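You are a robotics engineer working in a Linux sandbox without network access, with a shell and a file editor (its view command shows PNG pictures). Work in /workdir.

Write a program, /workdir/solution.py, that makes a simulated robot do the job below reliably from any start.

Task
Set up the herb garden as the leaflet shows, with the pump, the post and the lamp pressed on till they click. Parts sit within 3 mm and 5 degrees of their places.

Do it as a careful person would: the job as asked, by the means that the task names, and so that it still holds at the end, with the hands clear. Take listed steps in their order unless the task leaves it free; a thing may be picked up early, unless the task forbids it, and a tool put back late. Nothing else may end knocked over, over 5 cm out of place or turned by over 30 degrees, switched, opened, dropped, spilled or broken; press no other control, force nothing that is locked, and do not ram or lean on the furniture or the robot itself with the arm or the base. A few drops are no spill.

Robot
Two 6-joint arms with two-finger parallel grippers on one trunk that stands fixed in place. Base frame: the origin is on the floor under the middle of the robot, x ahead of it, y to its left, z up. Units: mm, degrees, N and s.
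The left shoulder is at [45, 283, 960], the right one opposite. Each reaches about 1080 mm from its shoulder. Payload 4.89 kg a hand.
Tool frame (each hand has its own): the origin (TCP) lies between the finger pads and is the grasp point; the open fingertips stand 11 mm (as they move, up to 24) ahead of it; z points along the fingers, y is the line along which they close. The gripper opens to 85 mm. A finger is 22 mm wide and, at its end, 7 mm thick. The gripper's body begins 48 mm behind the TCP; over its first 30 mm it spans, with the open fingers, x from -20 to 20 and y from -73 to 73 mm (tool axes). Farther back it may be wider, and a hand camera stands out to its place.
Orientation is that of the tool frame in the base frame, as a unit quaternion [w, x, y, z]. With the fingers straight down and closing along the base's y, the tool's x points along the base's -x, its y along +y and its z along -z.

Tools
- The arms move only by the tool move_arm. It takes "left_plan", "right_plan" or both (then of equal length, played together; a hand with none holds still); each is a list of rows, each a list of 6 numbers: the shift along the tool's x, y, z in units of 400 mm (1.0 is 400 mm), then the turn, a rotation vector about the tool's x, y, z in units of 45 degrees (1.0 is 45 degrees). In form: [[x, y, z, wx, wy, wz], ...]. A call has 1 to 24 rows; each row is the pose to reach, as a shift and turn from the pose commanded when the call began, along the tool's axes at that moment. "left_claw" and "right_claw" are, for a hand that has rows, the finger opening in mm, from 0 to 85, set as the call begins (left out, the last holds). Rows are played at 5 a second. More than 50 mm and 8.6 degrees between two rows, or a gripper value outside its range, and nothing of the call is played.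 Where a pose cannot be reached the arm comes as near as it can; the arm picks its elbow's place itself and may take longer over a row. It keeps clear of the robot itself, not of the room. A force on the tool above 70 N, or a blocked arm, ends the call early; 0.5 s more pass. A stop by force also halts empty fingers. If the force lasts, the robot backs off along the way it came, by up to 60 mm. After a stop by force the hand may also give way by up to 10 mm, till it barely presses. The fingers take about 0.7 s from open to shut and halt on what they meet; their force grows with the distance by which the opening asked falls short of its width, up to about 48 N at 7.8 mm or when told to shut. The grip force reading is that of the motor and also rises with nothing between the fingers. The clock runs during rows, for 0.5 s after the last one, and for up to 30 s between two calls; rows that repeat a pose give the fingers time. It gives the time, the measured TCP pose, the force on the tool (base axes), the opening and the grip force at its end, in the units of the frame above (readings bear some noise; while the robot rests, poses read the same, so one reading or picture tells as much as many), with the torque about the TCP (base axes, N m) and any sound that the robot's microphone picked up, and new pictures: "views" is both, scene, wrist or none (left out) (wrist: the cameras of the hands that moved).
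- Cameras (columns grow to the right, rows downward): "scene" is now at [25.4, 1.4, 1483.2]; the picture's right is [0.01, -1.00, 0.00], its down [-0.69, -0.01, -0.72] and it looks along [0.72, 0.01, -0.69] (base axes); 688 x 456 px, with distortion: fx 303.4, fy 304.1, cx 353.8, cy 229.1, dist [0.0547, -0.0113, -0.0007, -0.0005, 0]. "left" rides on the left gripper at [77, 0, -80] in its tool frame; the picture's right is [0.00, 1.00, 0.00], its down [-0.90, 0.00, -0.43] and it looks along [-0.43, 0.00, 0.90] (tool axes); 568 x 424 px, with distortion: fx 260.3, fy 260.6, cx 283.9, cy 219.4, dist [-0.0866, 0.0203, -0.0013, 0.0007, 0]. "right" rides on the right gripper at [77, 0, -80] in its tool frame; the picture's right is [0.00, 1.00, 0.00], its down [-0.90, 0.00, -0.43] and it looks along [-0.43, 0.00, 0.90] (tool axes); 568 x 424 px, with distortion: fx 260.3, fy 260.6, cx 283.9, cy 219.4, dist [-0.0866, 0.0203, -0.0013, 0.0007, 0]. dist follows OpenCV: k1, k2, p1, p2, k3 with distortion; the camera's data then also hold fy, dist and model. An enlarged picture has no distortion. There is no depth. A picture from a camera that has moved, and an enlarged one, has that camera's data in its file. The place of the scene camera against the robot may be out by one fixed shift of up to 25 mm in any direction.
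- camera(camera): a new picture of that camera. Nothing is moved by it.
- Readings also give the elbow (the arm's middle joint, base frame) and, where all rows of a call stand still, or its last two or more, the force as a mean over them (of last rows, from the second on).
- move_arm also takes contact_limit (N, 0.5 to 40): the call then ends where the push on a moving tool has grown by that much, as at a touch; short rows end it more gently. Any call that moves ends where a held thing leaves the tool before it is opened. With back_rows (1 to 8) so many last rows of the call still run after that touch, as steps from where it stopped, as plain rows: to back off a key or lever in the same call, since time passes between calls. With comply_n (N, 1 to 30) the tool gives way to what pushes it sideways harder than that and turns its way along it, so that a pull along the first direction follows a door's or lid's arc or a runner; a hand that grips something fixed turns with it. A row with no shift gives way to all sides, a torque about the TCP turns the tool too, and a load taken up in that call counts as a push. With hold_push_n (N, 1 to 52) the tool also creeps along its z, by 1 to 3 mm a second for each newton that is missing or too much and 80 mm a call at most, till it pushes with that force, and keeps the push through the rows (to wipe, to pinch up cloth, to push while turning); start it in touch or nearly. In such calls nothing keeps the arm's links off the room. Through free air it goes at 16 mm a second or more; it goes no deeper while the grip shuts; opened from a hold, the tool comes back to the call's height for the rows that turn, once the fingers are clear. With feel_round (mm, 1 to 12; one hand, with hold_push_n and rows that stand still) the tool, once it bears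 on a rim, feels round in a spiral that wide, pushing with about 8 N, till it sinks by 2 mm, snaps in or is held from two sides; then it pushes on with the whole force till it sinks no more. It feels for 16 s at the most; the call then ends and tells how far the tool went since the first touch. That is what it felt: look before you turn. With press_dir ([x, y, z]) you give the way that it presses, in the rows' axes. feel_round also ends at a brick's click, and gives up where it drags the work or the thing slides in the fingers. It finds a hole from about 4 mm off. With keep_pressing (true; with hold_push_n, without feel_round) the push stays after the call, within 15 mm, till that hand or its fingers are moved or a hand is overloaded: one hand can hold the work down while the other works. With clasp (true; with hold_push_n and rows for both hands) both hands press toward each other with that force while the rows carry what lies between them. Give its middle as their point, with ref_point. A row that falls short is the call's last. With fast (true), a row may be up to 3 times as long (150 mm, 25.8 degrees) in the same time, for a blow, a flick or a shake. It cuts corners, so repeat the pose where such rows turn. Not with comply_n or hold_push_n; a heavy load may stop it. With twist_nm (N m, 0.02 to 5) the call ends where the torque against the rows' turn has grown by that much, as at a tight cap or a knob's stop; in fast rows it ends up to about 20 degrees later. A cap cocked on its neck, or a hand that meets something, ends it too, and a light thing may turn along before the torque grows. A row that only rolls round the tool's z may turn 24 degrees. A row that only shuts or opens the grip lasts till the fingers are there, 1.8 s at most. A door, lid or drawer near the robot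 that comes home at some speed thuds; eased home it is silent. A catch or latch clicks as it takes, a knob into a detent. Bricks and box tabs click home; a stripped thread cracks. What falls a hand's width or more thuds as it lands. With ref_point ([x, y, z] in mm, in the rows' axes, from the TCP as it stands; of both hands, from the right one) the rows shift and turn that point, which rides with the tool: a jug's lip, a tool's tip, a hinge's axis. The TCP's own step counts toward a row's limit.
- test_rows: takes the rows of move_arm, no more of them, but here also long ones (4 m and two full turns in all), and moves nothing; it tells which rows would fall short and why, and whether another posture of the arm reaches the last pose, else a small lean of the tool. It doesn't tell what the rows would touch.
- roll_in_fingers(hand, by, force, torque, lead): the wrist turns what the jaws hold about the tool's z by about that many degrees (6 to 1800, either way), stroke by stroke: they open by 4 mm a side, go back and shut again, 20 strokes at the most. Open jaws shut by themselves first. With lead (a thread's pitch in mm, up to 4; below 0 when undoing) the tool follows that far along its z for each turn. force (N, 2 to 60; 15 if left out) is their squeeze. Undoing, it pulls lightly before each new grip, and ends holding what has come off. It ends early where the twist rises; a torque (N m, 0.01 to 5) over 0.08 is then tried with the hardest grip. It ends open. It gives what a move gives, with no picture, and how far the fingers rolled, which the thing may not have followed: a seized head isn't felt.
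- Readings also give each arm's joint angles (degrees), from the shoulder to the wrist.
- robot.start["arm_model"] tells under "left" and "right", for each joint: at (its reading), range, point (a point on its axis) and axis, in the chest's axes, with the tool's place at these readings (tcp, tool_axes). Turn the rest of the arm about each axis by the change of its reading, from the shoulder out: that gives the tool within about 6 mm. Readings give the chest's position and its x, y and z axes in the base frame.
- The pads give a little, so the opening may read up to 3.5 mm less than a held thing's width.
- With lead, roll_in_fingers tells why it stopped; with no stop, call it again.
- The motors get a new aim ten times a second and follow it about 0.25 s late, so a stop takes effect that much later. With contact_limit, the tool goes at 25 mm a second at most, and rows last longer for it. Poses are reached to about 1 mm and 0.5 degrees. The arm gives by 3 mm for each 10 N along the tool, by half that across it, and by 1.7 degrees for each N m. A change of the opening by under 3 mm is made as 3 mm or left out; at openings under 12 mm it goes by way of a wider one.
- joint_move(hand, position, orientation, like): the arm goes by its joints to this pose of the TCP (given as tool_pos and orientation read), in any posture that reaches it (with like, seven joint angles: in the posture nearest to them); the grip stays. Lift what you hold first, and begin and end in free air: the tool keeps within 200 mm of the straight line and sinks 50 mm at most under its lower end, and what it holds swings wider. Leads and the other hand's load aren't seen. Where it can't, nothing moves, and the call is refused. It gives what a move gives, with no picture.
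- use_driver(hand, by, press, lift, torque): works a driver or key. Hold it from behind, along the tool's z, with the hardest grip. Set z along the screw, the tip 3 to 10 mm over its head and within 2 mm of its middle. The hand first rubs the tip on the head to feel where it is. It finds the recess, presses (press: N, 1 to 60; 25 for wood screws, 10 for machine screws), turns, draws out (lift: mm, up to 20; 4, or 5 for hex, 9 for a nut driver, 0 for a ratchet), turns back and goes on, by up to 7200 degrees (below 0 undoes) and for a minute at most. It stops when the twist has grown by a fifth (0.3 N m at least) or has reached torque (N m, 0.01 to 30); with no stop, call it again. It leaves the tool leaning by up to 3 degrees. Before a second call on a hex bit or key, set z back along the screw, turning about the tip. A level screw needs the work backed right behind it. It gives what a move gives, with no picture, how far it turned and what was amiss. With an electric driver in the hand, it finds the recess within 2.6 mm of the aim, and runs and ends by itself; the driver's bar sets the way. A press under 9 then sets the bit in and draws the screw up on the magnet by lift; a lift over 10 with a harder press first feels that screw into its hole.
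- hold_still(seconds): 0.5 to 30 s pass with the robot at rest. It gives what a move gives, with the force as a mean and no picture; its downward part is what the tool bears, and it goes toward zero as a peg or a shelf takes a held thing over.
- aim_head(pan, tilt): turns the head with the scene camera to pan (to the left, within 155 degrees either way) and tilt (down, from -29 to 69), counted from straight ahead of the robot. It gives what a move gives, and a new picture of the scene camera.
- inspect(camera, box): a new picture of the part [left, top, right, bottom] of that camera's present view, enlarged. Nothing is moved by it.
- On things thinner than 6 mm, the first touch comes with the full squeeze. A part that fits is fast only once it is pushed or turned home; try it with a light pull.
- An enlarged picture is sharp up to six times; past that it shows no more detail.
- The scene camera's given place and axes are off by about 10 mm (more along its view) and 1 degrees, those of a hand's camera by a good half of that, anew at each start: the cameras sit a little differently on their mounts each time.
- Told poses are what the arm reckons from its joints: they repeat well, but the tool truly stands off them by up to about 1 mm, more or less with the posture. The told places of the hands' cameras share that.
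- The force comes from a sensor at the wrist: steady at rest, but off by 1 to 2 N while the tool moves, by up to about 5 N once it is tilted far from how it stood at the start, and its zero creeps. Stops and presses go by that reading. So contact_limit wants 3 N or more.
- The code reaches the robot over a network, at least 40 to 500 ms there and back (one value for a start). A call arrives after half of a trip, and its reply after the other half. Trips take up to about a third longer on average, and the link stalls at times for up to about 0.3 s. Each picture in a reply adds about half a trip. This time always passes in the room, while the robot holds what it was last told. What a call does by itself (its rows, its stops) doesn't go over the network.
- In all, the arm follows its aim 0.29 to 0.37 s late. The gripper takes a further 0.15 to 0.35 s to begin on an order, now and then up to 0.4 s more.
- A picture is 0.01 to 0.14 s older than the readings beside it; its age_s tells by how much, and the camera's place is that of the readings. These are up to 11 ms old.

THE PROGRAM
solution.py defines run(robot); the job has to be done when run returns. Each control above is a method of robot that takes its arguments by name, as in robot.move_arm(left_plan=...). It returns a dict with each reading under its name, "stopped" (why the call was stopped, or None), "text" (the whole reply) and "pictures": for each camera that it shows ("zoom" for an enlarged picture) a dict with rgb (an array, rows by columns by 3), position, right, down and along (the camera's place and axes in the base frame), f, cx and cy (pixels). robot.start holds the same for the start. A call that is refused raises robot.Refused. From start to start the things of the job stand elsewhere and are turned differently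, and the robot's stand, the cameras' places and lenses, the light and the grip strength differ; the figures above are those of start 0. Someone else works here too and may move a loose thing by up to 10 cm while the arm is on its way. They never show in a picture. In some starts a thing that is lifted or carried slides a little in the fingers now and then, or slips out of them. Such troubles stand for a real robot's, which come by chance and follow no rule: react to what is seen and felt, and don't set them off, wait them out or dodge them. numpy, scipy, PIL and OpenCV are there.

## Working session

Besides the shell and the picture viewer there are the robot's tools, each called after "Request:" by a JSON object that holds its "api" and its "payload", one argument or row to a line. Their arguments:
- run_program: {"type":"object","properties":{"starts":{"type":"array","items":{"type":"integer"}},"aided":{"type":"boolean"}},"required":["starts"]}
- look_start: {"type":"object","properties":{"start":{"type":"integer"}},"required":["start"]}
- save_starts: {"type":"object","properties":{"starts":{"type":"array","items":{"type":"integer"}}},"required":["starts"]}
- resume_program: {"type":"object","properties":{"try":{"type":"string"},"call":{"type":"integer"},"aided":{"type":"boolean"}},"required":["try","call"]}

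Start 0 reads:
time: 0.0
left_tool_pos: [672.9, 219.9, 1009.4]
left_orientation: [0.0, -0.001, 1.0, 0.0]
left_wrist_force: [0.0, 0.0, 0.0]
left_moment: [0.0, 0.0, 0.0]
left_opening: 85.2
left_gripper_force: 0.0
left_joint angles: [6.1, 21.1, 0.0, 84.5, 105.6, 90.0, 6.2]
left_elbow: [211.1, 397.0, 1357.0]
right_tool_pos: [513.3, -305.8, 1032.5]
right_orientation: [0.0, 0.0, 1.0, 0.0]
right_wrist_force: [0.0, 0.0, 0.0]
right_moment: [0.0, 0.0, 0.0]
right_opening: 85.2
right_gripper_force: 0.1
right_joint angles: [-2.5, -3.8, 0.0, 110.0, 106.2, 90.0, -2.5]
right_elbow: [31.7, -411.8, 1383.8]
chest position: [-0.1, 0.1, 960.1]
chest axes: [[1.0, 0.0, 0.0], [0.0, 1.0, 0.0], [0.0, 0.0, 1.0]]
head pan, tilt: [0.7, 43.7]
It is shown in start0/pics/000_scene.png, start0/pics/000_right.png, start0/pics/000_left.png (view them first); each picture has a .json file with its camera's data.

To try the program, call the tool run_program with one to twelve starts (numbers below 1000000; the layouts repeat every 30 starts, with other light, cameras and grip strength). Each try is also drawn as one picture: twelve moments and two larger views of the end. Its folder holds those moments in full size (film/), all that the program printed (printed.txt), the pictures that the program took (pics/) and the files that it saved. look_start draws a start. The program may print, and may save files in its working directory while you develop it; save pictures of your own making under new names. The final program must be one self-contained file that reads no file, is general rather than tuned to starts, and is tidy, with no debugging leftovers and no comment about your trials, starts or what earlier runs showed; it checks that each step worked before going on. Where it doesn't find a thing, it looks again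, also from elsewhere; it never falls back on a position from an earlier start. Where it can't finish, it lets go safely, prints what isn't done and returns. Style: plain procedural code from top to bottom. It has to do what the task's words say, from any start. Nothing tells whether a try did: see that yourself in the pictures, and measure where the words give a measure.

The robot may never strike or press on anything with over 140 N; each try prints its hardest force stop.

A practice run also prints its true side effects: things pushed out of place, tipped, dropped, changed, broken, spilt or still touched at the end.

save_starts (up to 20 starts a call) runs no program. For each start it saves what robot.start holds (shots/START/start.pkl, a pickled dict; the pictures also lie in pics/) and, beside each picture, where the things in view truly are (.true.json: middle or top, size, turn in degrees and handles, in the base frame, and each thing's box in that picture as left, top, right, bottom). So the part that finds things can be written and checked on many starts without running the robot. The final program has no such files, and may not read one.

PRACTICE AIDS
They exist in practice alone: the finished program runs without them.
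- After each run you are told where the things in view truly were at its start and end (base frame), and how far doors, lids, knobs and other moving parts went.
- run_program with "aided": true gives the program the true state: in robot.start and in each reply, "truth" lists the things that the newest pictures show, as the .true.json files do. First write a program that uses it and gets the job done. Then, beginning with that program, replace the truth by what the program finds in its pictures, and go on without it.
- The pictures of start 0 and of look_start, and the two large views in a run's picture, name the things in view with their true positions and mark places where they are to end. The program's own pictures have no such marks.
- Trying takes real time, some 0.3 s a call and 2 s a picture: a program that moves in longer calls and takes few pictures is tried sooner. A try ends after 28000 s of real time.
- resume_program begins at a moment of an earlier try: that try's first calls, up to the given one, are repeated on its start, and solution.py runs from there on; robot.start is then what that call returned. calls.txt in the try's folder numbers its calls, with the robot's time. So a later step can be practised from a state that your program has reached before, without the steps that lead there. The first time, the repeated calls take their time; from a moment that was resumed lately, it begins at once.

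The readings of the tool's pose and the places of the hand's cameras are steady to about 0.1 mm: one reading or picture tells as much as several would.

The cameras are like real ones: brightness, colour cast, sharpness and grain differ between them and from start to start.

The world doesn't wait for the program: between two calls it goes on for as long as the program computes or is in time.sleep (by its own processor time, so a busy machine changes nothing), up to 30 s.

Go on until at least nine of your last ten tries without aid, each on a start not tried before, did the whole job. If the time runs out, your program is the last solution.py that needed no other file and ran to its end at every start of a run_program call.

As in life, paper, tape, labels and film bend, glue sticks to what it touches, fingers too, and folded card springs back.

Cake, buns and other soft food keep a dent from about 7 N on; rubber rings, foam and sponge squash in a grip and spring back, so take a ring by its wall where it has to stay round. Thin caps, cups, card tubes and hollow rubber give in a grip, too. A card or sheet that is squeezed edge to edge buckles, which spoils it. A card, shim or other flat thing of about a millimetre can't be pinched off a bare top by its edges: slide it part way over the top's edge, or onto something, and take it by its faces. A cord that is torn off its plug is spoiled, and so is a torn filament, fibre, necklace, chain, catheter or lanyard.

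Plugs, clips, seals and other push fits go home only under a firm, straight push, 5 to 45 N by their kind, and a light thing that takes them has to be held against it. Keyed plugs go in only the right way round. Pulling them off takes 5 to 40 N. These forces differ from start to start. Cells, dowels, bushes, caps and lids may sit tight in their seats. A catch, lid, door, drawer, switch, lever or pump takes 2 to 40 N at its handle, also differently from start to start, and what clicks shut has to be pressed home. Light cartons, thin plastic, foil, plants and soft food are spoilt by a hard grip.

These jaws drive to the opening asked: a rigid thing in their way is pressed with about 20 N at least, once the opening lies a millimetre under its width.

```bash
cd /workdir; ls -laR . | head -50; cat start0/pics/*.json; nproc; python3 -V; pip list 2>/dev/null
```

```text
.:
total 16
drwxr-xr-x  4 agent agent 4096 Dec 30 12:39 .
drwxr-xr-x 22 root  root  4096 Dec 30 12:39 ..
drwxr-xr-x  2 agent agent 4096 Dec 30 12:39 pics
drwxr-xr-x  3 agent agent 4096 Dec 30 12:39 start0

./pics:
total 8
drwxr-xr-x 2 agent agent 4096 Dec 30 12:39 .
drwxr-xr-x 4 agent agent 4096 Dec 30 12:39 ..

./start0:
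total 12
drwxr-xr-x 3 agent agent 4096 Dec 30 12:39 .
drwxr-xr-x 4 agent agent 4096 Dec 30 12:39 ..
drwxr-xr-x 2 agent agent 4096 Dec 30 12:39 pics

./start0/pics:
total 988
drwxr-xr-x 2 agent agent   4096 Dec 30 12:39 .
drwxr-xr-x 3 agent agent   4096 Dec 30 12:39 ..
-rw-r--r-- 1 agent agent    269 Jan  1  1970 000_left.json
-rw-r--r-- 1 agent agent 298445 Jan  1  1970 000_left.png
-rw-r--r-- 1 agent agent    274 Jan  1  1970 000_right.json
-rw-r--r-- 1 agent agent 294137 Jan  1  1970 000_right.png
-rw-r--r-- 1 agent agent    273 Jan  1  1970 000_scene.json
-rw-r--r-- 1 agent agent 395908 Jan  1  1970 000_scene.png
{"position": [595.7, 219.7, 1089.4], "right": [-0.002, 1.0, -0.001], "down": [0.9024, 0.0022, 0.4309], "along": [0.4309, -0.0, -0.9024], "f": 260.3, "cx": 283.9, "cy": 219.4, "fy": 260.6, "dist": [-0.0866, 0.0203, -0.0013, 0.0007, 0], "model": "radial", "age_s": 0.084}{"position": [436.0, -307.3, 1112.7], "right": [-0.0007, 1.0, -0.0008], "down": [0.9026, 0.001, 0.4303], "along": [0.4303, -0.0004, -0.9026], "f": 260.3, "cx": 283.9, "cy": 219.4, "fy": 260.6, "dist": [-0.0866, 0.0203, -0.0013, 0.0007, 0], "model": "radial", "age_s": 0.083}{"position": [25.4, 1.4, 1483.2], "right": [0.0124, -0.9999, 0.0], "down": [-0.6906, -0.0085, -0.7232], "along": [0.7231, 0.0089, -0.6907], "f": 303.4, "cx": 353.8, "cy": 229.1, "fy": 304.1, "dist": [0.0547, -0.0113, -0.0007, -0.0005, 0], "model": "radial", "age_s": 0.085}2
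Python 3.13.15
```

View /workdir/start0/pics/000_scene.png

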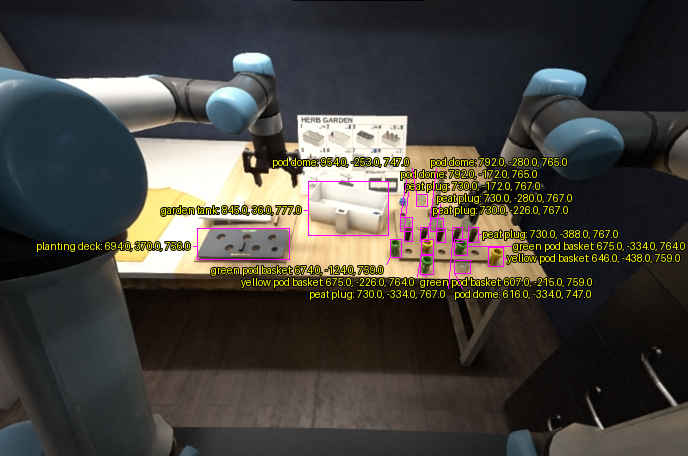

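View /workdir/start0/pics/000_right.png

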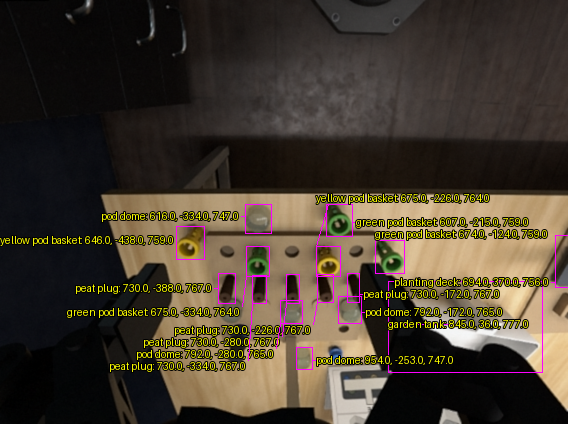

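View /workdir/start0/pics/000_left.png

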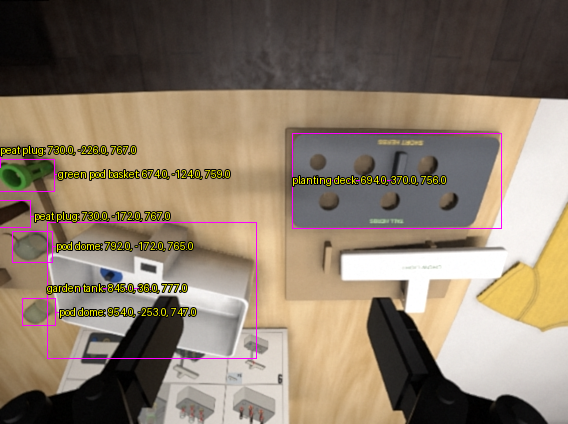

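Request:
{"api": "save_starts", "payload": {
  "starts": [0,1,2,3,4,5,6,7,8,9,10,11,12,13,14,15,16,17,18,19]
}}

```text
shots/0: start.pkl, pics/000_scene.true.json, pics/000_right.true.json, pics/000_left.true.json
shots/1: start.pkl, pics/000_scene.true.json, pics/000_right.true.json, pics/000_left.true.json
shots/2: start.pkl, pics/000_scene.true.json, pics/000_right.true.json, pics/000_left.true.json
shots/3: start.pkl, pics/000_scene.true.json, pics/000_right.true.json, pics/000_left.true.json
shots/4: start.pkl, pics/000_scene.true.json, pics/000_right.true.json, pics/000_left.true.json
shots/5: start.pkl, pics/000_scene.true.json, pics/000_right.true.json, pics/000_left.true.json
shots/6: start.pkl, pics/000_scene.true.json, pics/000_right.true.json, pics/000_left.true.json
shots/7: start.pkl, pics/000_scene.true.json, pics/000_right.true.json, pics/000_left.true.json
shots/8: start.pkl, pics/000_scene.true.json, pics/000_right.true.json, pics/000_left.true.json
shots/9: start.pkl, pics/000_scene.true.json, pics/000_right.true.json, pics/000_left.true.json
shots/10: start.pkl, pics/000_scene.true.json, pics/000_right.true.json, pics/000_left.true.json
shots/11: start.pkl, pics/000_scene.true.json, pics/000_right.true.json, pics/000_left.true.json
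shots/12: start.pkl, pics/000_scene.true.json, pics/000_right.true.json, pics/000_left.true.json
shots/13: start.pkl, pics/000_scene.true.json, pics/000_right.true.json, pics/000_left.true.json
shots/14: start.pkl, pics/000_scene.true.json, pics/000_right.true.json, pics/000_left.true.json
shots/15: start.pkl, pics/000_scene.true.json, pics/000_right.true.json, pics/000_left.true.json
shots/16: start.pkl, pics/000_scene.true.json, pics/000_right.true.json, pics/000_left.true.json
shots/17: start.pkl, pics/000_scene.true.json, pics/000_right.true.json, pics/000_left.true.json
shots/18: start.pkl, pics/000_scene.true.json, pics/000_right.true.json, pics/000_left.true.json
shots/19: start.pkl, pics/000_scene.true.json, pics/000_right.true.json, pics/000_left.true.json
```

```bash
cd /workdir; ls -R shots | head -40; python3 -c "
import numpy, scipy, cv2, PIL; print(numpy.__version__, scipy.__version__, cv2.__version__, PIL.__version__)"; free -g
```

```text
shots:
0
1
10
11
12
13
14
15
16
17
18
19
2
3
4
5
6
7
8
9

shots/0:
pics
start.pkl

shots/0/pics:
000_left.json
000_left.png
000_left.true.json
000_right.json
000_right.png
000_right.true.json
000_scene.json
000_scene.png
000_scene.true.json

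shots/1:
pics
start.pkl
2.3.5 1.16.1 4.12.0 12.3.0
               total        used        free      shared  buff/cache   available
Mem:               3           0           3           0           0           3
Swap:              0           0           0
```

```bash
cd /workdir; cat shots/0/pics/000_scene.true.json; echo; python3 -c "
import pickle
d=pickle.load(open('shots/0/start.pkl','rb'))
for k,v in d.items():
    if k=='pictures':
        for c,p in v.items(): print(c,{a:(b if a!='rgb' else b.shape) for a,b in p.items()})
    else: print(k,':',v)
"
```

```text
{"time_s": 0.0, "things": [{"name": "garden tank", "centre": [845.0, 36.0, 777.0], "size": [270.0, 158.0, 95.0], "yaw": 75.0, "tilt": 0, "foot_top_z": [730.0, 825.0], "box": [308, 181, 388, 235]}, {"name": "planting deck", "centre": [694.0, 370.0, 756.0], "size": [270.0, 130.0, 29.0], "yaw": -90.0, "tilt": 0, "foot_top_z": [742.0, 771.0], "box": [197, 228, 289, 259]}, {"name": "green pod basket", "centre": [674.0, -124.0, 759.0], "size": [34.0, 32.0, 58.0], "yaw": 80.0, "tilt": 0, "foot_top_z": [730.0, 788.0], "box": [390, 239, 401, 257]}, {"name": "peat plug", "centre": [730.0, -172.0, 767.0], "size": [21.0, 21.0, 64.0], "yaw": -90.0, "tilt": 0, "foot_top_z": [735.0, 799.0], "box": [404, 227, 412, 241]}, {"name": "pod dome", "centre": [792.0, -172.0, 765.0], "size": [40.0, 40.0, 35.0], "yaw": -90.0, "tilt": 0, "foot_top_z": [748.0, 783.0], "box": [400, 217, 412, 231]}, {"name": "green pod basket", "centre": [607.0, -215.0, 759.0], "size": [34.0, 32.0, 58.0], "yaw": 178.0, "tilt": 0, "foot_top_z": [730.0, 788.0], "box": [420, 255, 433, 274]}, {"name": "peat plug", "centre": [730.0, -226.0, 767.0], "size": [21.0, 21.0, 64.0], "yaw": -90.0, "tilt": 0, "foot_top_z": [735.0, 799.0], "box": [420, 227, 428, 241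]}, {"name": "pod dome", "centre": [616.0, -334.0, 747.0], "size": [40.0, 40.0, 35.0], "yaw": -91.0, "tilt": 0, "foot_top_z": [730.0, 765.0], "box": [454, 260, 470, 273]}, {"name": "green pod basket", "centre": [675.0, -334.0, 764.0], "size": [34.0, 32.0, 58.0], "yaw": -90.0, "tilt": 0, "foot_top_z": [735.0, 793.0], "box": [454, 239, 467, 255]}, {"name": "peat plug", "centre": [730.0, -280.0, 767.0], "size": [21.0, 21.0, 64.0], "yaw": -90.0, "tilt": 0, "foot_top_z": [735.0, 799.0], "box": [436, 228, 445, 242]}, {"name": "pod dome", "centre": [792.0, -280.0, 765.0], "size": [40.0, 40.0, 35.0], "yaw": -90.0, "tilt": 0, "foot_top_z": [748.0, 783.0], "box": [430, 218, 443, 231]}, {"name": "yellow pod basket", "centre": [675.0, -226.0, 764.0], "size": [34.0, 32.0, 58.0], "yaw": -90.0, "tilt": 0, "foot_top_z": [735.0, 793.0], "box": [421, 239, 433, 254]}, {"name": "peat plug", "centre": [730.0, -334.0, 767.0], "size": [21.0, 21.0, 64.0], "yaw": -90.0, "tilt": 0, "foot_top_z": [735.0, 799.0], "box": [452, 227, 462, 242]}, {"name": "pod dome", "centre": [954.0, -253.0, 747.0], "size": [40.0, 40.0, 35.0], "yaw": 38.0, "tilt": 0, "foot_top_z": [730.0, 765.0], "box": [416, 194, 427, 206]}, {"name": "yellow pod basket", "centre": [646.0, -438.0, 759.0], "size": [34.0, 32.0, 58.0], "yaw": -36.0, "tilt": 0, "foot_top_z": [730.0, 788.0], "box": [488, 247, 503, 266]}, {"name": "peat plug", "centre": [730.0, -388.0, 767.0], "size": [21.0, 21.0, 64.0], "yaw": -90.0, "tilt": 0, "foot_top_z": [735.0, 799.0], "box": [468, 227, 478, 242]}]}
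stopped : None
text : time: 0.0
left_tool_pos: [672.9, 219.9, 1009.4]
left_orientation: [0.0, -0.001, 1.0, 0.0]
left_wrist_force: [0.0, 0.0, 0.0]
left_moment: [0.0, 0.0, 0.0]
left_opening: 85.2
left_gripper_force: 0.0
left_joint angles: [6.1, 21.1, 0.0, 84.5, 105.6, 90.0, 6.2]
left_elbow: [211.1, 397.0, 1357.0]
right_tool_pos: [513.3, -305.8, 1032.5]
right_orientation: [0.0, 0.0, 1.0, 0.0]
right_wrist_force: [0.0, 0.0, 0.0]
right_moment: [0.0, 0.0, 0.0]
right_opening: 85.2
right_gripper_force: 0.1
right_joint angles: [-2.5, -3.8, 0.0, 110.0, 106.2, 90.0, -2.5]
right_elbow: [31.7, -411.8, 1383.8]
chest position: [-0.1, 0.1, 960.1]
chest axes: [[1.0, 0.0, 0.0], [0.0, 1.0, 0.0], [0.0, 0.0, 1.0]]
head pan, tilt: [0.7, 43.7]
time : 0.0
left_tool_pos : [672.9, 219.9, 1009.4]
left_orientation : [0.0, -0.001, 1.0, 0.0]
left_wrist_force : [0.0, 0.0, 0.0]
left_moment : [0.0, 0.0, 0.0]
left_opening : 85.2
left_gripper_force : 0.0
left_joint angles : [6.1, 21.1, 0.0, 84.5, 105.6, 90.0, 6.2]
left_elbow : [211.1, 397.0, 1357.0]
right_tool_pos : [513.3, -305.8, 1032.5]
right_orientation : [0.0, 0.0, 1.0, 0.0]
right_wrist_force : [0.0, 0.0, 0.0]
right_moment : [0.0, 0.0, 0.0]
right_opening : 85.2
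right_gripper_force : 0.1
right_joint angles : [-2.5, -3.8, 0.0, 110.0, 106.2, 90.0, -2.5]
right_elbow : [31.7, -411.8, 1383.8]
chest position : [-0.1, 0.1, 960.1]
chest axes : [[1.0, 0.0, 0.0], [0.0, 1.0, 0.0], [0.0, 0.0, 1.0]]
head pan, tilt : [0.7, 43.7]
scene {'position': array([2.5400e+01, 1.4000e+00, 1.4832e+03]), 'right': array([ 0.0124, -0.9999,  0.    ]), 'down': array([-0.6906, -0.0085, -0.7232]), 'along': array([ 0.7231,  0.0089, -0.6907]), 'f': 303.4, 'cx': 353.8, 'cy': 229.1, 'fy': 304.1, 'dist': array([ 0.0547, -0.0113, -0.0007, -0.0005,  0.    ]), 'model': 'radial', 'age_s': 0.085, 'rgb': (456, 688, 3)}
right {'position': array([ 436. , -307.3, 1112.7]), 'right': array([-7.e-04,  1.e+00, -8.e-04]), 'down': array([0.9026, 0.001 , 0.4303]), 'along': array([ 4.303e-01, -4.000e-04, -9.026e-01]), 'f': 260.3, 'cx': 283.9, 'cy': 219.4, 'fy': 260.6, 'dist': array([-0.0866,  0.0203, -0.0013,  0.0007,  0.    ]), 'model': 'radial', 'age_s': 0.083, 'rgb': (424, 568, 3)}
left {'position': array([ 595.7,  219.7, 1089.4]), 'right': array([-0.002,  1.   , -0.001]), 'down': array([0.9024, 0.0022, 0.4309]), 'along': array([ 0.4309, -0.    , -0.9024]), 'f': 260.3, 'cx': 283.9, 'cy': 219.4, 'fy': 260.6, 'dist': array([-0.0866,  0.0203, -0.0013,  0.0007,  0.    ]), 'model': 'radial', 'age_s': 0.084, 'rgb': (424, 568, 3)}
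arm_model : {'left': {'at': [6.09, 21.08, 0.0, 84.49, 105.6, 90.0, 6.15], 'range': [[-170.0, 170.0], [-95.0, 112.0], [0.0, 0.0], [2.0, 164.0], [-66.0, 273.0], [-170.0, 170.0], [-175.0, 175.0]], 'point': [[60.0, 420.0, 0.0], [45.4, 282.8, 0.0], [45.4, 282.8, 0.0], [211.3, 396.8, 396.5], [586.8, 356.8, 291.3], [573.3, 230.5, 291.3], [672.8, 219.9, 191.3]], 'axis': [[0.0, 0.0, -1.0], [0.106, 0.9944, 0.0], [0.0, 0.0, 0.0], [0.106, 0.9944, 0.0], [-0.106, -0.9944, 0.0], [0.9944, -0.106, 0.0005], [-0.0005, 0.0, 1.0]], 'slides': [False, False, False, False, False, False, False], 'tcp': [672.8, 219.9, 49.3], 'tool_axes': [[-1.0, -0.0012, -0.0005], [-0.0012, 1.0, 0.0], [0.0005, 0.0, -1.0]]}, 'right': {'at': [-2.51, -3.82, 0.0, 110.04, 106.2, 90.0, -2.51], 'range': [[-170.0, 170.0], [-95.0, 112.0], [0.0, 0.0], [2.0, 164.0], [-66.0, 273.0], [-170.0, 170.0], [-175.0, 175.0]], 'point': [[60.0, -420.0, 0.0], [66.1, -282.1, 0.0], [66.1, -282.1, 0.0], [32.0, -411.8, 424.1], [408.0, -428.3, 314.6], [413.6, -301.4, 314.6], [513.5, -305.8, 214.5]], 'axis': [[0.0, 0.0, 1.0], [0.0439, 0.999, 0.0], [0.0, 0.0, 0.0], [0.0439, 0.999, 0.0], [-0.0439, -0.999, 0.0], [-0.999, 0.0439, 0.0003], [-0.0003, 0.0, -1.0]], 'slides': [False, False, False, False, False, False, False], 'tcp': [513.4, -305.8, 72.5], 'tool_axes': [[-1.0, 0.0001, 0.0003], [0.0001, 1.0, 0.0], [-0.0003, 0.0, -1.0]]}}
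```

```bash
cd /workdir; mkdir -p v; python3 -c "
from PIL import Image
W=Image.new('RGB',(1600,1200))
for i in range(6):
    im=Image.open(f'shots/{i}/pics/000_scene.png').crop((150,90,550,290)).resize((800,400),Image.LANCZOS)
    W.paste(im,((i%2)*800,(i//2)*400))
W.save('v/a.png')
"
```

```text
(no output)
```

View /workdir/v/a.png

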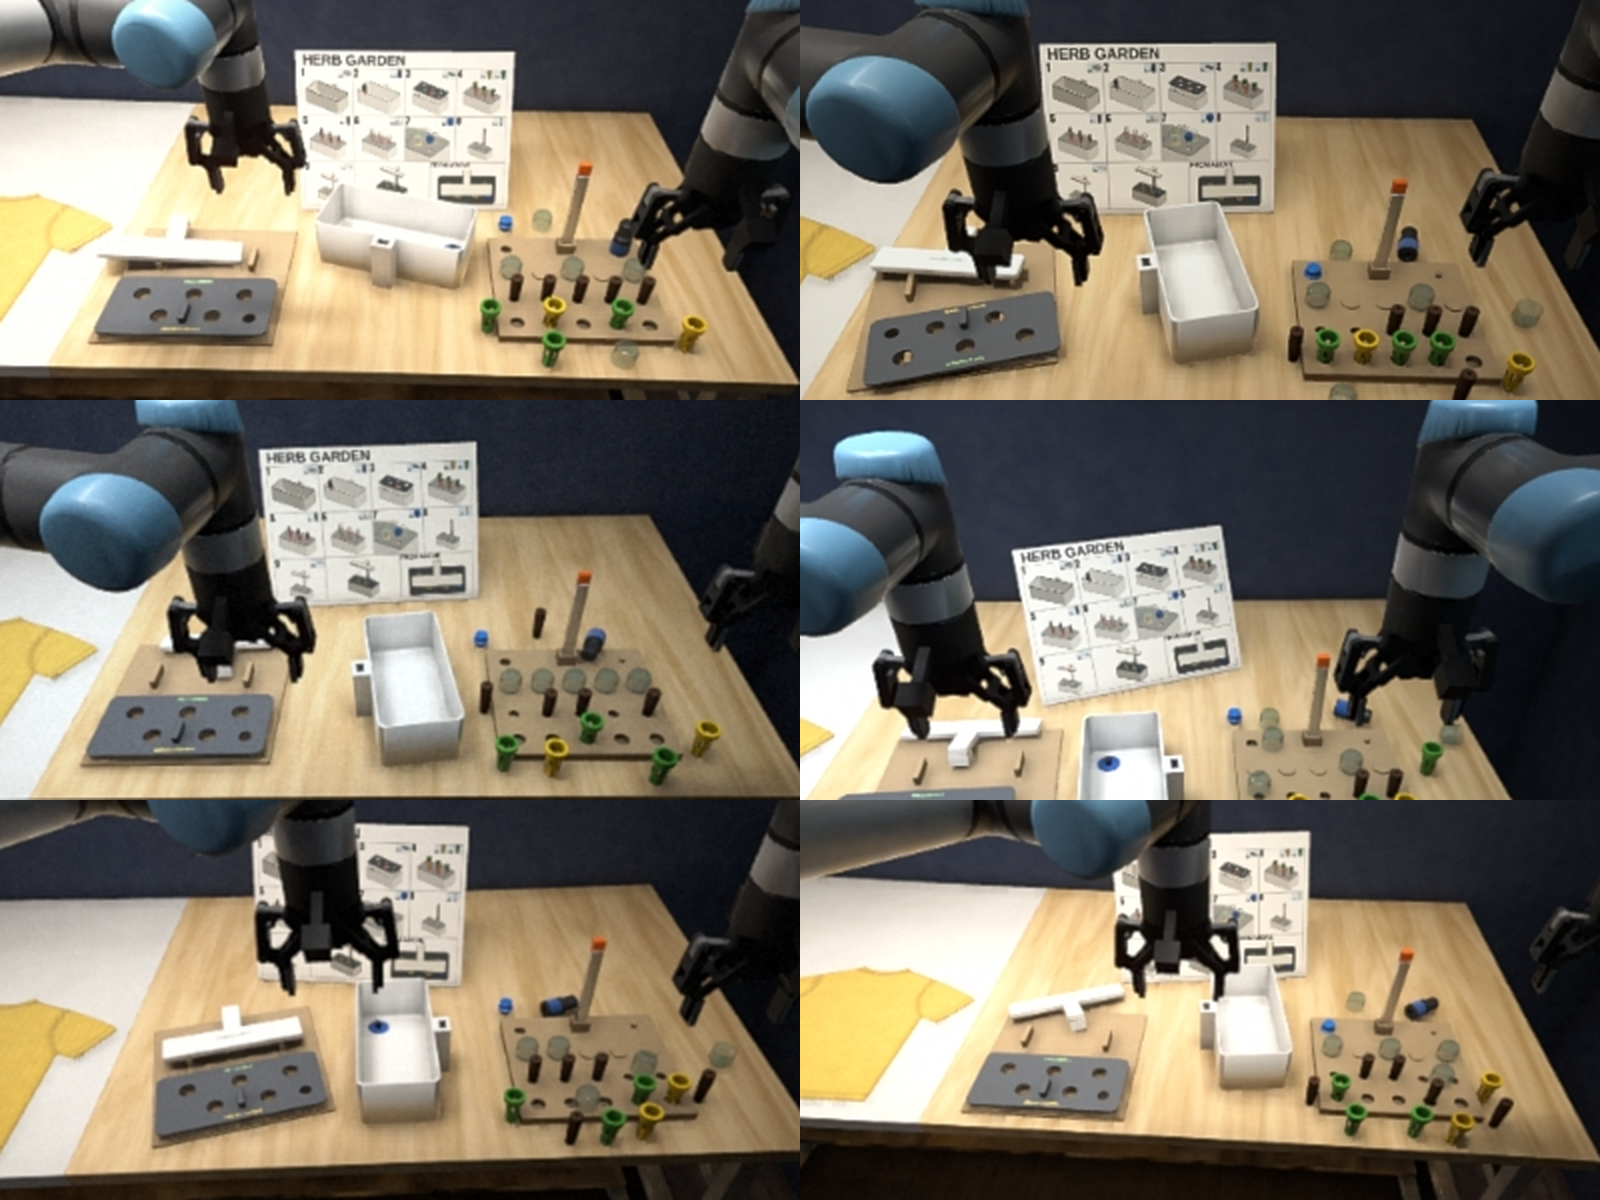

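Request:
{"api": "save_starts", "payload": {
  "starts": [20,21,22,23,24,25,26,27,28,29]
}}

```text
shots/20: start.pkl, pics/000_scene.true.json, pics/000_right.true.json, pics/000_left.true.json
shots/21: start.pkl, pics/000_scene.true.json, pics/000_right.true.json, pics/000_left.true.json
shots/22: start.pkl, pics/000_scene.true.json, pics/000_right.true.json, pics/000_left.true.json
shots/23: start.pkl, pics/000_scene.true.json, pics/000_right.true.json, pics/000_left.true.json
shots/24: start.pkl, pics/000_scene.true.json, pics/000_right.true.json, pics/000_left.true.json
shots/25: start.pkl, pics/000_scene.true.json, pics/000_right.true.json, pics/000_left.true.json
shots/26: start.pkl, pics/000_scene.true.json, pics/000_right.true.json, pics/000_left.true.json
shots/27: start.pkl, pics/000_scene.true.json, pics/000_right.true.json, pics/000_left.true.json
shots/28: start.pkl, pics/000_scene.true.json, pics/000_right.true.json, pics/000_left.true.json
shots/29: start.pkl, pics/000_scene.true.json, pics/000_right.true.json, pics/000_left.true.json
```

```bash
cd /workdir; cat > solution.py <<'EOF'
import numpy as np
from PIL import Image
def run(robot):
    def save(r,name):
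        for k,p in r['pictures'].items():
            Image.fromarray(p['rgb']).save(f'{name}_{k}.png')
            print(name,k,{a:(b if a!='rgb' else b.shape) for a,b in p.items()})
    r=robot.inspect(camera='scene',box=[290,110,415,200]); save(r,'leaf')
    print(r['text'])
    for i,(x,y) in enumerate([(295,115),(345,115),(295,150),(345,150)]):
        r=robot.inspect(camera='scene',box=[x,y,x+70,y+48]); save(r,f'leaf{i}')
    r=robot.inspect(camera='scene',box=[385,160,505,280]); save(r,'rack')
    r=robot.inspect(camera='scene',box=[185,190,305,270]); save(r,'deck')
    r=robot.inspect(camera='scene',box=[300,170,400,245]); save(r,'tank')
    print(r.get('truth'))
EOF
```

```text
(no output)
```

Request:
{"api": "run_program", "payload": {
  "starts": [0],
  "aided": true
}}

```text
start 0: the program ran to its end; ended at 2 s after 8 calls; force stops 0; side effects: none; picture: runs/003_start0/film.png
truly, at the start (base frame, mm): garden tank middle [845.0, 36.0, 777.0], turned 75.0 degrees; planting deck middle [694.0, 370.0, 756.0], turned -90.0 degrees; green pod basket middle [674.0, -124.0, 759.0], turned 80.0 degrees; peat plug middle [730.0, -172.0, 767.0], turned -90.0 degrees; pod dome middle [792.0, -172.0, 765.0], turned -90.0 degrees; green pod basket middle [607.0, -215.0, 759.0], turned 178.0 degrees; peat plug middle [730.0, -226.0, 767.0], turned -90.0 degrees; pod dome middle [616.0, -334.0, 747.0], turned -91.0 degrees; green pod basket middle [675.0, -334.0, 764.0], turned -90.0 degrees; peat plug middle [730.0, -280.0, 767.0], turned -90.0 degrees; pod dome middle [792.0, -280.0, 765.0], turned -90.0 degrees; yellow pod basket middle [675.0, -226.0, 764.0], turned -90.0 degrees; peat plug middle [730.0, -334.0, 767.0], turned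 -90.0 degrees; pod dome middle [954.0, -253.0, 747.0], turned 38.0 degrees; yellow pod basket middle [646.0, -438.0, 759.0], turned -36.0 degrees; peat plug middle [730.0, -388.0, 767.0], turned -90.0 degrees
truly, at the end (base frame, mm): garden tank middle [845.0, 36.0, 777.0], turned 75.0 degrees; planting deck middle [694.0, 370.0, 756.0], turned -90.0 degrees; green pod basket middle [674.0, -124.0, 759.0], turned 80.0 degrees; peat plug middle [730.0, -172.0, 767.0], turned -90.0 degrees; pod dome middle [792.0, -172.0, 765.0], turned -90.0 degrees; green pod basket middle [607.0, -215.0, 759.0], turned 178.0 degrees; peat plug middle [730.0, -226.0, 767.0], turned -90.0 degrees; pod dome middle [616.0, -334.0, 747.0], turned -91.0 degrees; green pod basket middle [675.0, -334.0, 764.0], turned -90.0 degrees; peat plug middle [730.0, -280.0, 767.0], turned -90.0 degrees; pod dome middle [792.0, -280.0, 765.0], turned -90.0 degrees; yellow pod basket middle [675.0, -226.0, 764.0], turned -90.0 degrees; peat plug middle [730.0, -334.0, 767.0], turned -90.0 degrees; pod dome middle [954.0, -253.0, 747.0], turned 38.0 degrees; yellow pod basket middle [646.0, -438.0, 759.0], turned -36.0 degrees; peat plug middle [730.0, -388.0, 767.0], turned -90.0 degrees
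832e+03]), 'right': array([ 0.0124, -0.9999,  0.    ]), 'down': array([-0.6906, -0.0085, -0.7232]), 'along': array([ 0.7231,  0.0089, -0.6907]), 'f': 1838.2, 'cx': 366.8, 'cy': 356.1, 'age_s': 0.078, 'rgb': (452, 688, 3)}
[{'name': 'garden tank', 'centre': [845.0, 36.0, 777.0], 'size': [270.0, 158.0, 95.0], 'yaw': 75.0, 'tilt': 0, 'foot_top_z': [730.0, 825.0]}, {'name': 'planting deck', 'centre': [694.0, 370.0, 756.0], 'size': [270.0, 130.0, 29.0], 'yaw': -90.0, 'tilt': 0, 'foot_top_z': [742.0, 771.0]}, {'name': 'green pod basket', 'centre': [674.0, -124.0, 759.0], 'size': [34.0, 32.0, 58.0], 'yaw': 80.0, 'tilt': 0, 'foot_top_z': [730.0, 788.0]}, {'name': 'peat plug', 'centre': [730.0, -172.0, 767.0], 'size': [21.0, 21.0, 64.0], 'yaw': -90.0, 'tilt': 0, 'foot_top_z': [735.0, 799.0]}, {'name': 'pod dome', 'centre': [792.0, -172.0, 765.0], 'size': [40.0, 40.0, 35.0], 'yaw': -90.0, 'tilt': 0, 'foot_top_z': [748.0, 783.0]}, {'name': 'green pod basket', 'centre': [607.0, -215.0, 759.0], 'size': [34.0, 32.0, 58.0], 'yaw': 178.0, 'tilt': 0, 'foot_top_z': [730.0, 788.0]}, {'name': 'peat plug', 'centre': [730.0, -226.0, 767.0], 'size': [21.0, 21.0, 64.0], 'yaw': -90.0, 'tilt': 0, 'foot_top_z': [735.0, 799.0]}, {'name': 'pod dome', 'centre': [616.0, -334.0, 747.0], 'size': [40.0, 40.0, 35.0], 'yaw': -91.0, 'tilt': 0, 'foot_top_z': [730.0, 765.0]}, {'name': 'green pod basket', 'centre': [675.0, -334.0, 764.0], 'size': [34.0, 32.0, 58.0], 'yaw': -90.0, 'tilt': 0, 'foot_top_z': [735.0, 793.0]}, {'name': 'peat plug', 'centre': [730.0, -280.0, 767.0], 'size': [21.0, 21.0, 64.0], 'yaw': -90.0, 'tilt': 0, 'foot_top_z': [735.0, 799.0]}, {'name': 'pod dome', 'centre': [792.0, -280.0, 765.0], 'size': [40.0, 40.0, 35.0], 'yaw': -90.0, 'tilt': 0, 'foot_top_z': [748.0, 783.0]}, {'name': 'yellow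 pod basket', 'centre': [675.0, -226.0, 764.0], 'size': [34.0, 32.0, 58.0], 'yaw': -90.0, 'tilt': 0, 'foot_top_z': [735.0, 793.0]}, {'name': 'peat plug', 'centre': [730.0, -334.0, 767.0], 'size': [21.0, 21.0, 64.0], 'yaw': -90.0, 'tilt': 0, 'foot_top_z': [735.0, 799.0]}, {'name': 'pod dome', 'centre': [954.0, -253.0, 747.0], 'size': [40.0, 40.0, 35.0], 'yaw': 38.0, 'tilt': 0, 'foot_top_z': [730.0, 765.0]}, {'name': 'yellow pod basket', 'centre': [646.0, -438.0, 759.0], 'size': [34.0, 32.0, 58.0], 'yaw': -36.0, 'tilt': 0, 'foot_top_z': [730.0, 788.0]}, {'name': 'peat plug', 'centre': [730.0, -388.0, 767.0], 'size': [21.0, 21.0, 64.0], 'yaw': -90.0, 'tilt': 0, 'foot_top_z': [735.0, 799.0]}]
```

```bash
cd /workdir; ls -R runs | head -80; cat runs/003_start0/calls.txt; head -c 3000 runs/003_start0/printed.txt
```

```text
runs:
003_start0

runs/003_start0:
calls.txt
deck_zoom.png
film
film.png
leaf0_zoom.png
leaf1_zoom.png
leaf2_zoom.png
leaf3_zoom.png
leaf_zoom.png
pics
printed.txt
rack_zoom.png
solution.py
tank_zoom.png

runs/003_start0/film:
00_0s.png
01_0s.png
02_0s.png
03_0s.png
04_0s.png
05_0s.png
06_2s.png
07_2s.png
08_2s.png
09_2s.png
10_2s.png
11_2s.png

runs/003_start0/pics:
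000_left.json
000_left.png
000_right.json
000_right.png
000_scene.json
000_scene.png
001_zoom.json
001_zoom.png
002_zoom.json
002_zoom.png
003_zoom.json
003_zoom.png
004_zoom.json
004_zoom.png
005_zoom.json
005_zoom.png
006_zoom.json
006_zoom.png
007_zoom.json
007_zoom.png
008_zoom.json
008_zoom.png
1 0.1 s inspect
2 0.3 s inspect
3 0.6 s inspect
4 0.8 s inspect
5 1.1 s inspect
6 1.4 s inspect
7 1.7 s inspect
8 1.9 s inspect
leaf zoom {'position': array([2.5400e+01, 1.4000e+00, 1.4832e+03]), 'right': array([ 0.0124, -0.9999,  0.    ]), 'down': array([-0.6906, -0.0085, -0.7232]), 'along': array([ 0.7231,  0.0089, -0.6907]), 'f': 1543.9, 'cx': 350.3, 'cy': 599.3, 'age_s': 0.078, 'rgb': (452, 688, 3)}
5.09 times; it has an f, cx and cy of its own
leaf0 zoom {'position': array([2.5400e+01, 1.4000e+00, 1.4832e+03]), 'right': array([ 0.0124, -0.9999,  0.    ]), 'down': array([-0.6906, -0.0085, -0.7232]), 'along': array([ 0.7231,  0.0089, -0.6907]), 'f': 2901.6, 'cx': 570.0, 'cy': 1079.4, 'age_s': 0.095, 'rgb': (452, 688, 3)}
leaf1 zoom {'position': array([2.5400e+01, 1.4000e+00, 1.4832e+03]), 'right': array([ 0.0124, -0.9999,  0.    ]), 'down': array([-0.6906, -0.0085, -0.7232]), 'along': array([ 0.7231,  0.0089, -0.6907]), 'f': 2901.6, 'cx': 94.6, 'cy': 1079.4, 'age_s': 0.087, 'rgb': (452, 688, 3)}
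leaf2 zoom {'position': array([2.5400e+01, 1.4000e+00, 1.4832e+03]), 'right': array([ 0.0124, -0.9999,  0.    ]), 'down': array([-0.6906, -0.0085, -0.7232]), 'along': array([ 0.7231,  0.0089, -0.6907]), 'f': 2882.6, 'cx': 569.3, 'cy': 746.3, 'age_s': 0.09, 'rgb': (452, 688, 3)}
leaf3 zoom {'position': array([2.5400e+01, 1.4000e+00, 1.4832e+03]), 'right': array([ 0.0124, -0.9999,  0.    ]), 'down': array([-0.6906, -0.0085, -0.7232]), 'along': array([ 0.7231,  0.0089, -0.6907]), 'f': 2882.6, 'cx': 95.5, 'cy': 746.3, 'age_s': 0.093, 'rgb': (452, 688, 3)}
rack zoom {'position': array([2.5400e+01, 1.4000e+00, 1.4832e+03]), 'right': array([ 0.0124, -0.9999,  0.    ]), 'down': array([-0.6906, -0.0085, -0.7232]), 'along': array([ 0.7231,  0.0089, -0.6907]), 'f': 1148.9, 'cx': 2.1, 'cy': 260.0, 'age_s': 0.086, 'rgb': (452, 688, 3)}
deck zoom {'position': array([2.5400e+01, 1.4000e+00, 1.4832e+03]), 'right': array([ 0.0124, -0.9999,  0.    ]), 'down': array([-0.6906, -0.0085, -0.7232]), 'along': array([ 0.7231,  0.0089, -0.6907]), 'f': 1722.8, 'cx': 953.8, 'cy': 221.0, 'age_s': 0.076, 'rgb': (452, 688, 3)}
tank zoom {'position': array([2.5400e+01, 1.4000e+00, 1.4832e+03]), 'right': array([ 0.0124, -0.9999,  0.    ]), 'down': array([-0.6906, -0.0085, -0.7232]), 'along': array([ 0.7231,  0.0089, -0.6907]), 'f': 1838.2, 'cx': 366.8, 'cy': 356.1, 'age_s': 0.078, 'rgb': (452, 688, 3)}
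[{'name': 'garden tank', 'centre': [845.0, 36.0, 777.0], 'size': [270.0, 158.0, 95.0], 'yaw': 75.0, 'tilt': 0, 'foot_top_z': [730.0, 825.0]}, {'name': 'planting deck', 'centre': [694.0, 370.0, 756.0], 'size': [270.0, 130.0, 29.0], 'yaw': -90.0, 'tilt': 0, 'foot_top_z': [742.0, 771.0]}, {'name': 'green pod basket', 'centre': [674.0, -124.0, 759.0], 'size': [34.0, 32.0, 58.0], 'yaw': 80.0, 'tilt': 0, 'foot_top_z': [730.0, 788.0]}, {'name': 'peat plug', 'centre': [730.0, -172.0, 767.0], 'size': [21.0, 21.0, 64.0], 'yaw': -90.0, 'tilt': 0, 'foot_top_z': [735.0, 799.0]}, {'name': 'pod dome', 'centre': [792.0, -172.0, 765.0], 'size': [40.0, 40.0, 35.0], 'yaw': -90.0, 'tilt': 0, 'foot_top_z': [748.0, 783.0]}, {'name': 
```

View /workdir/runs/003_start0/film.png

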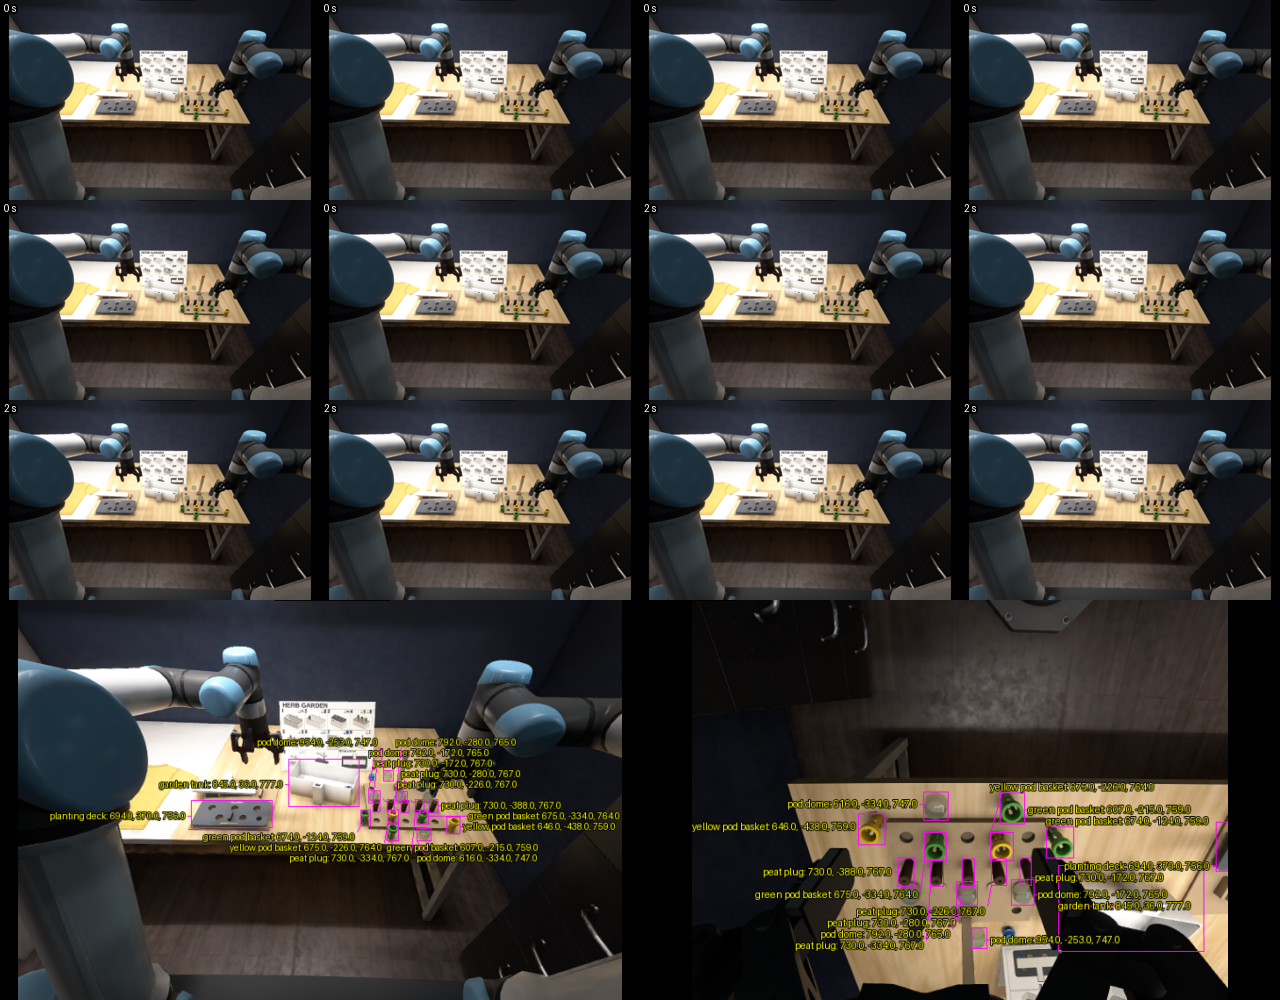

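```bash
cd /workdir; python3 -c "
from PIL import Image
R='runs/003_start0/'
W=Image.new('RGB',(688*2,452*2))
for i,n in enumerate(['leaf0','leaf1','leaf2','leaf3']):
    W.paste(Image.open(R+n+'_zoom.png'),((i%2)*688,(i//2)*452))
W.save('v/a.png')
W=Image.new('RGB',(688*2,452*2))
for i,n in enumerate(['leaf','rack','deck','tank']):
    W.paste(Image.open(R+n+'_zoom.png'),((i%2)*688,(i//2)*452))
W.save('v/b.png')
"
```

```text
(no output)
```

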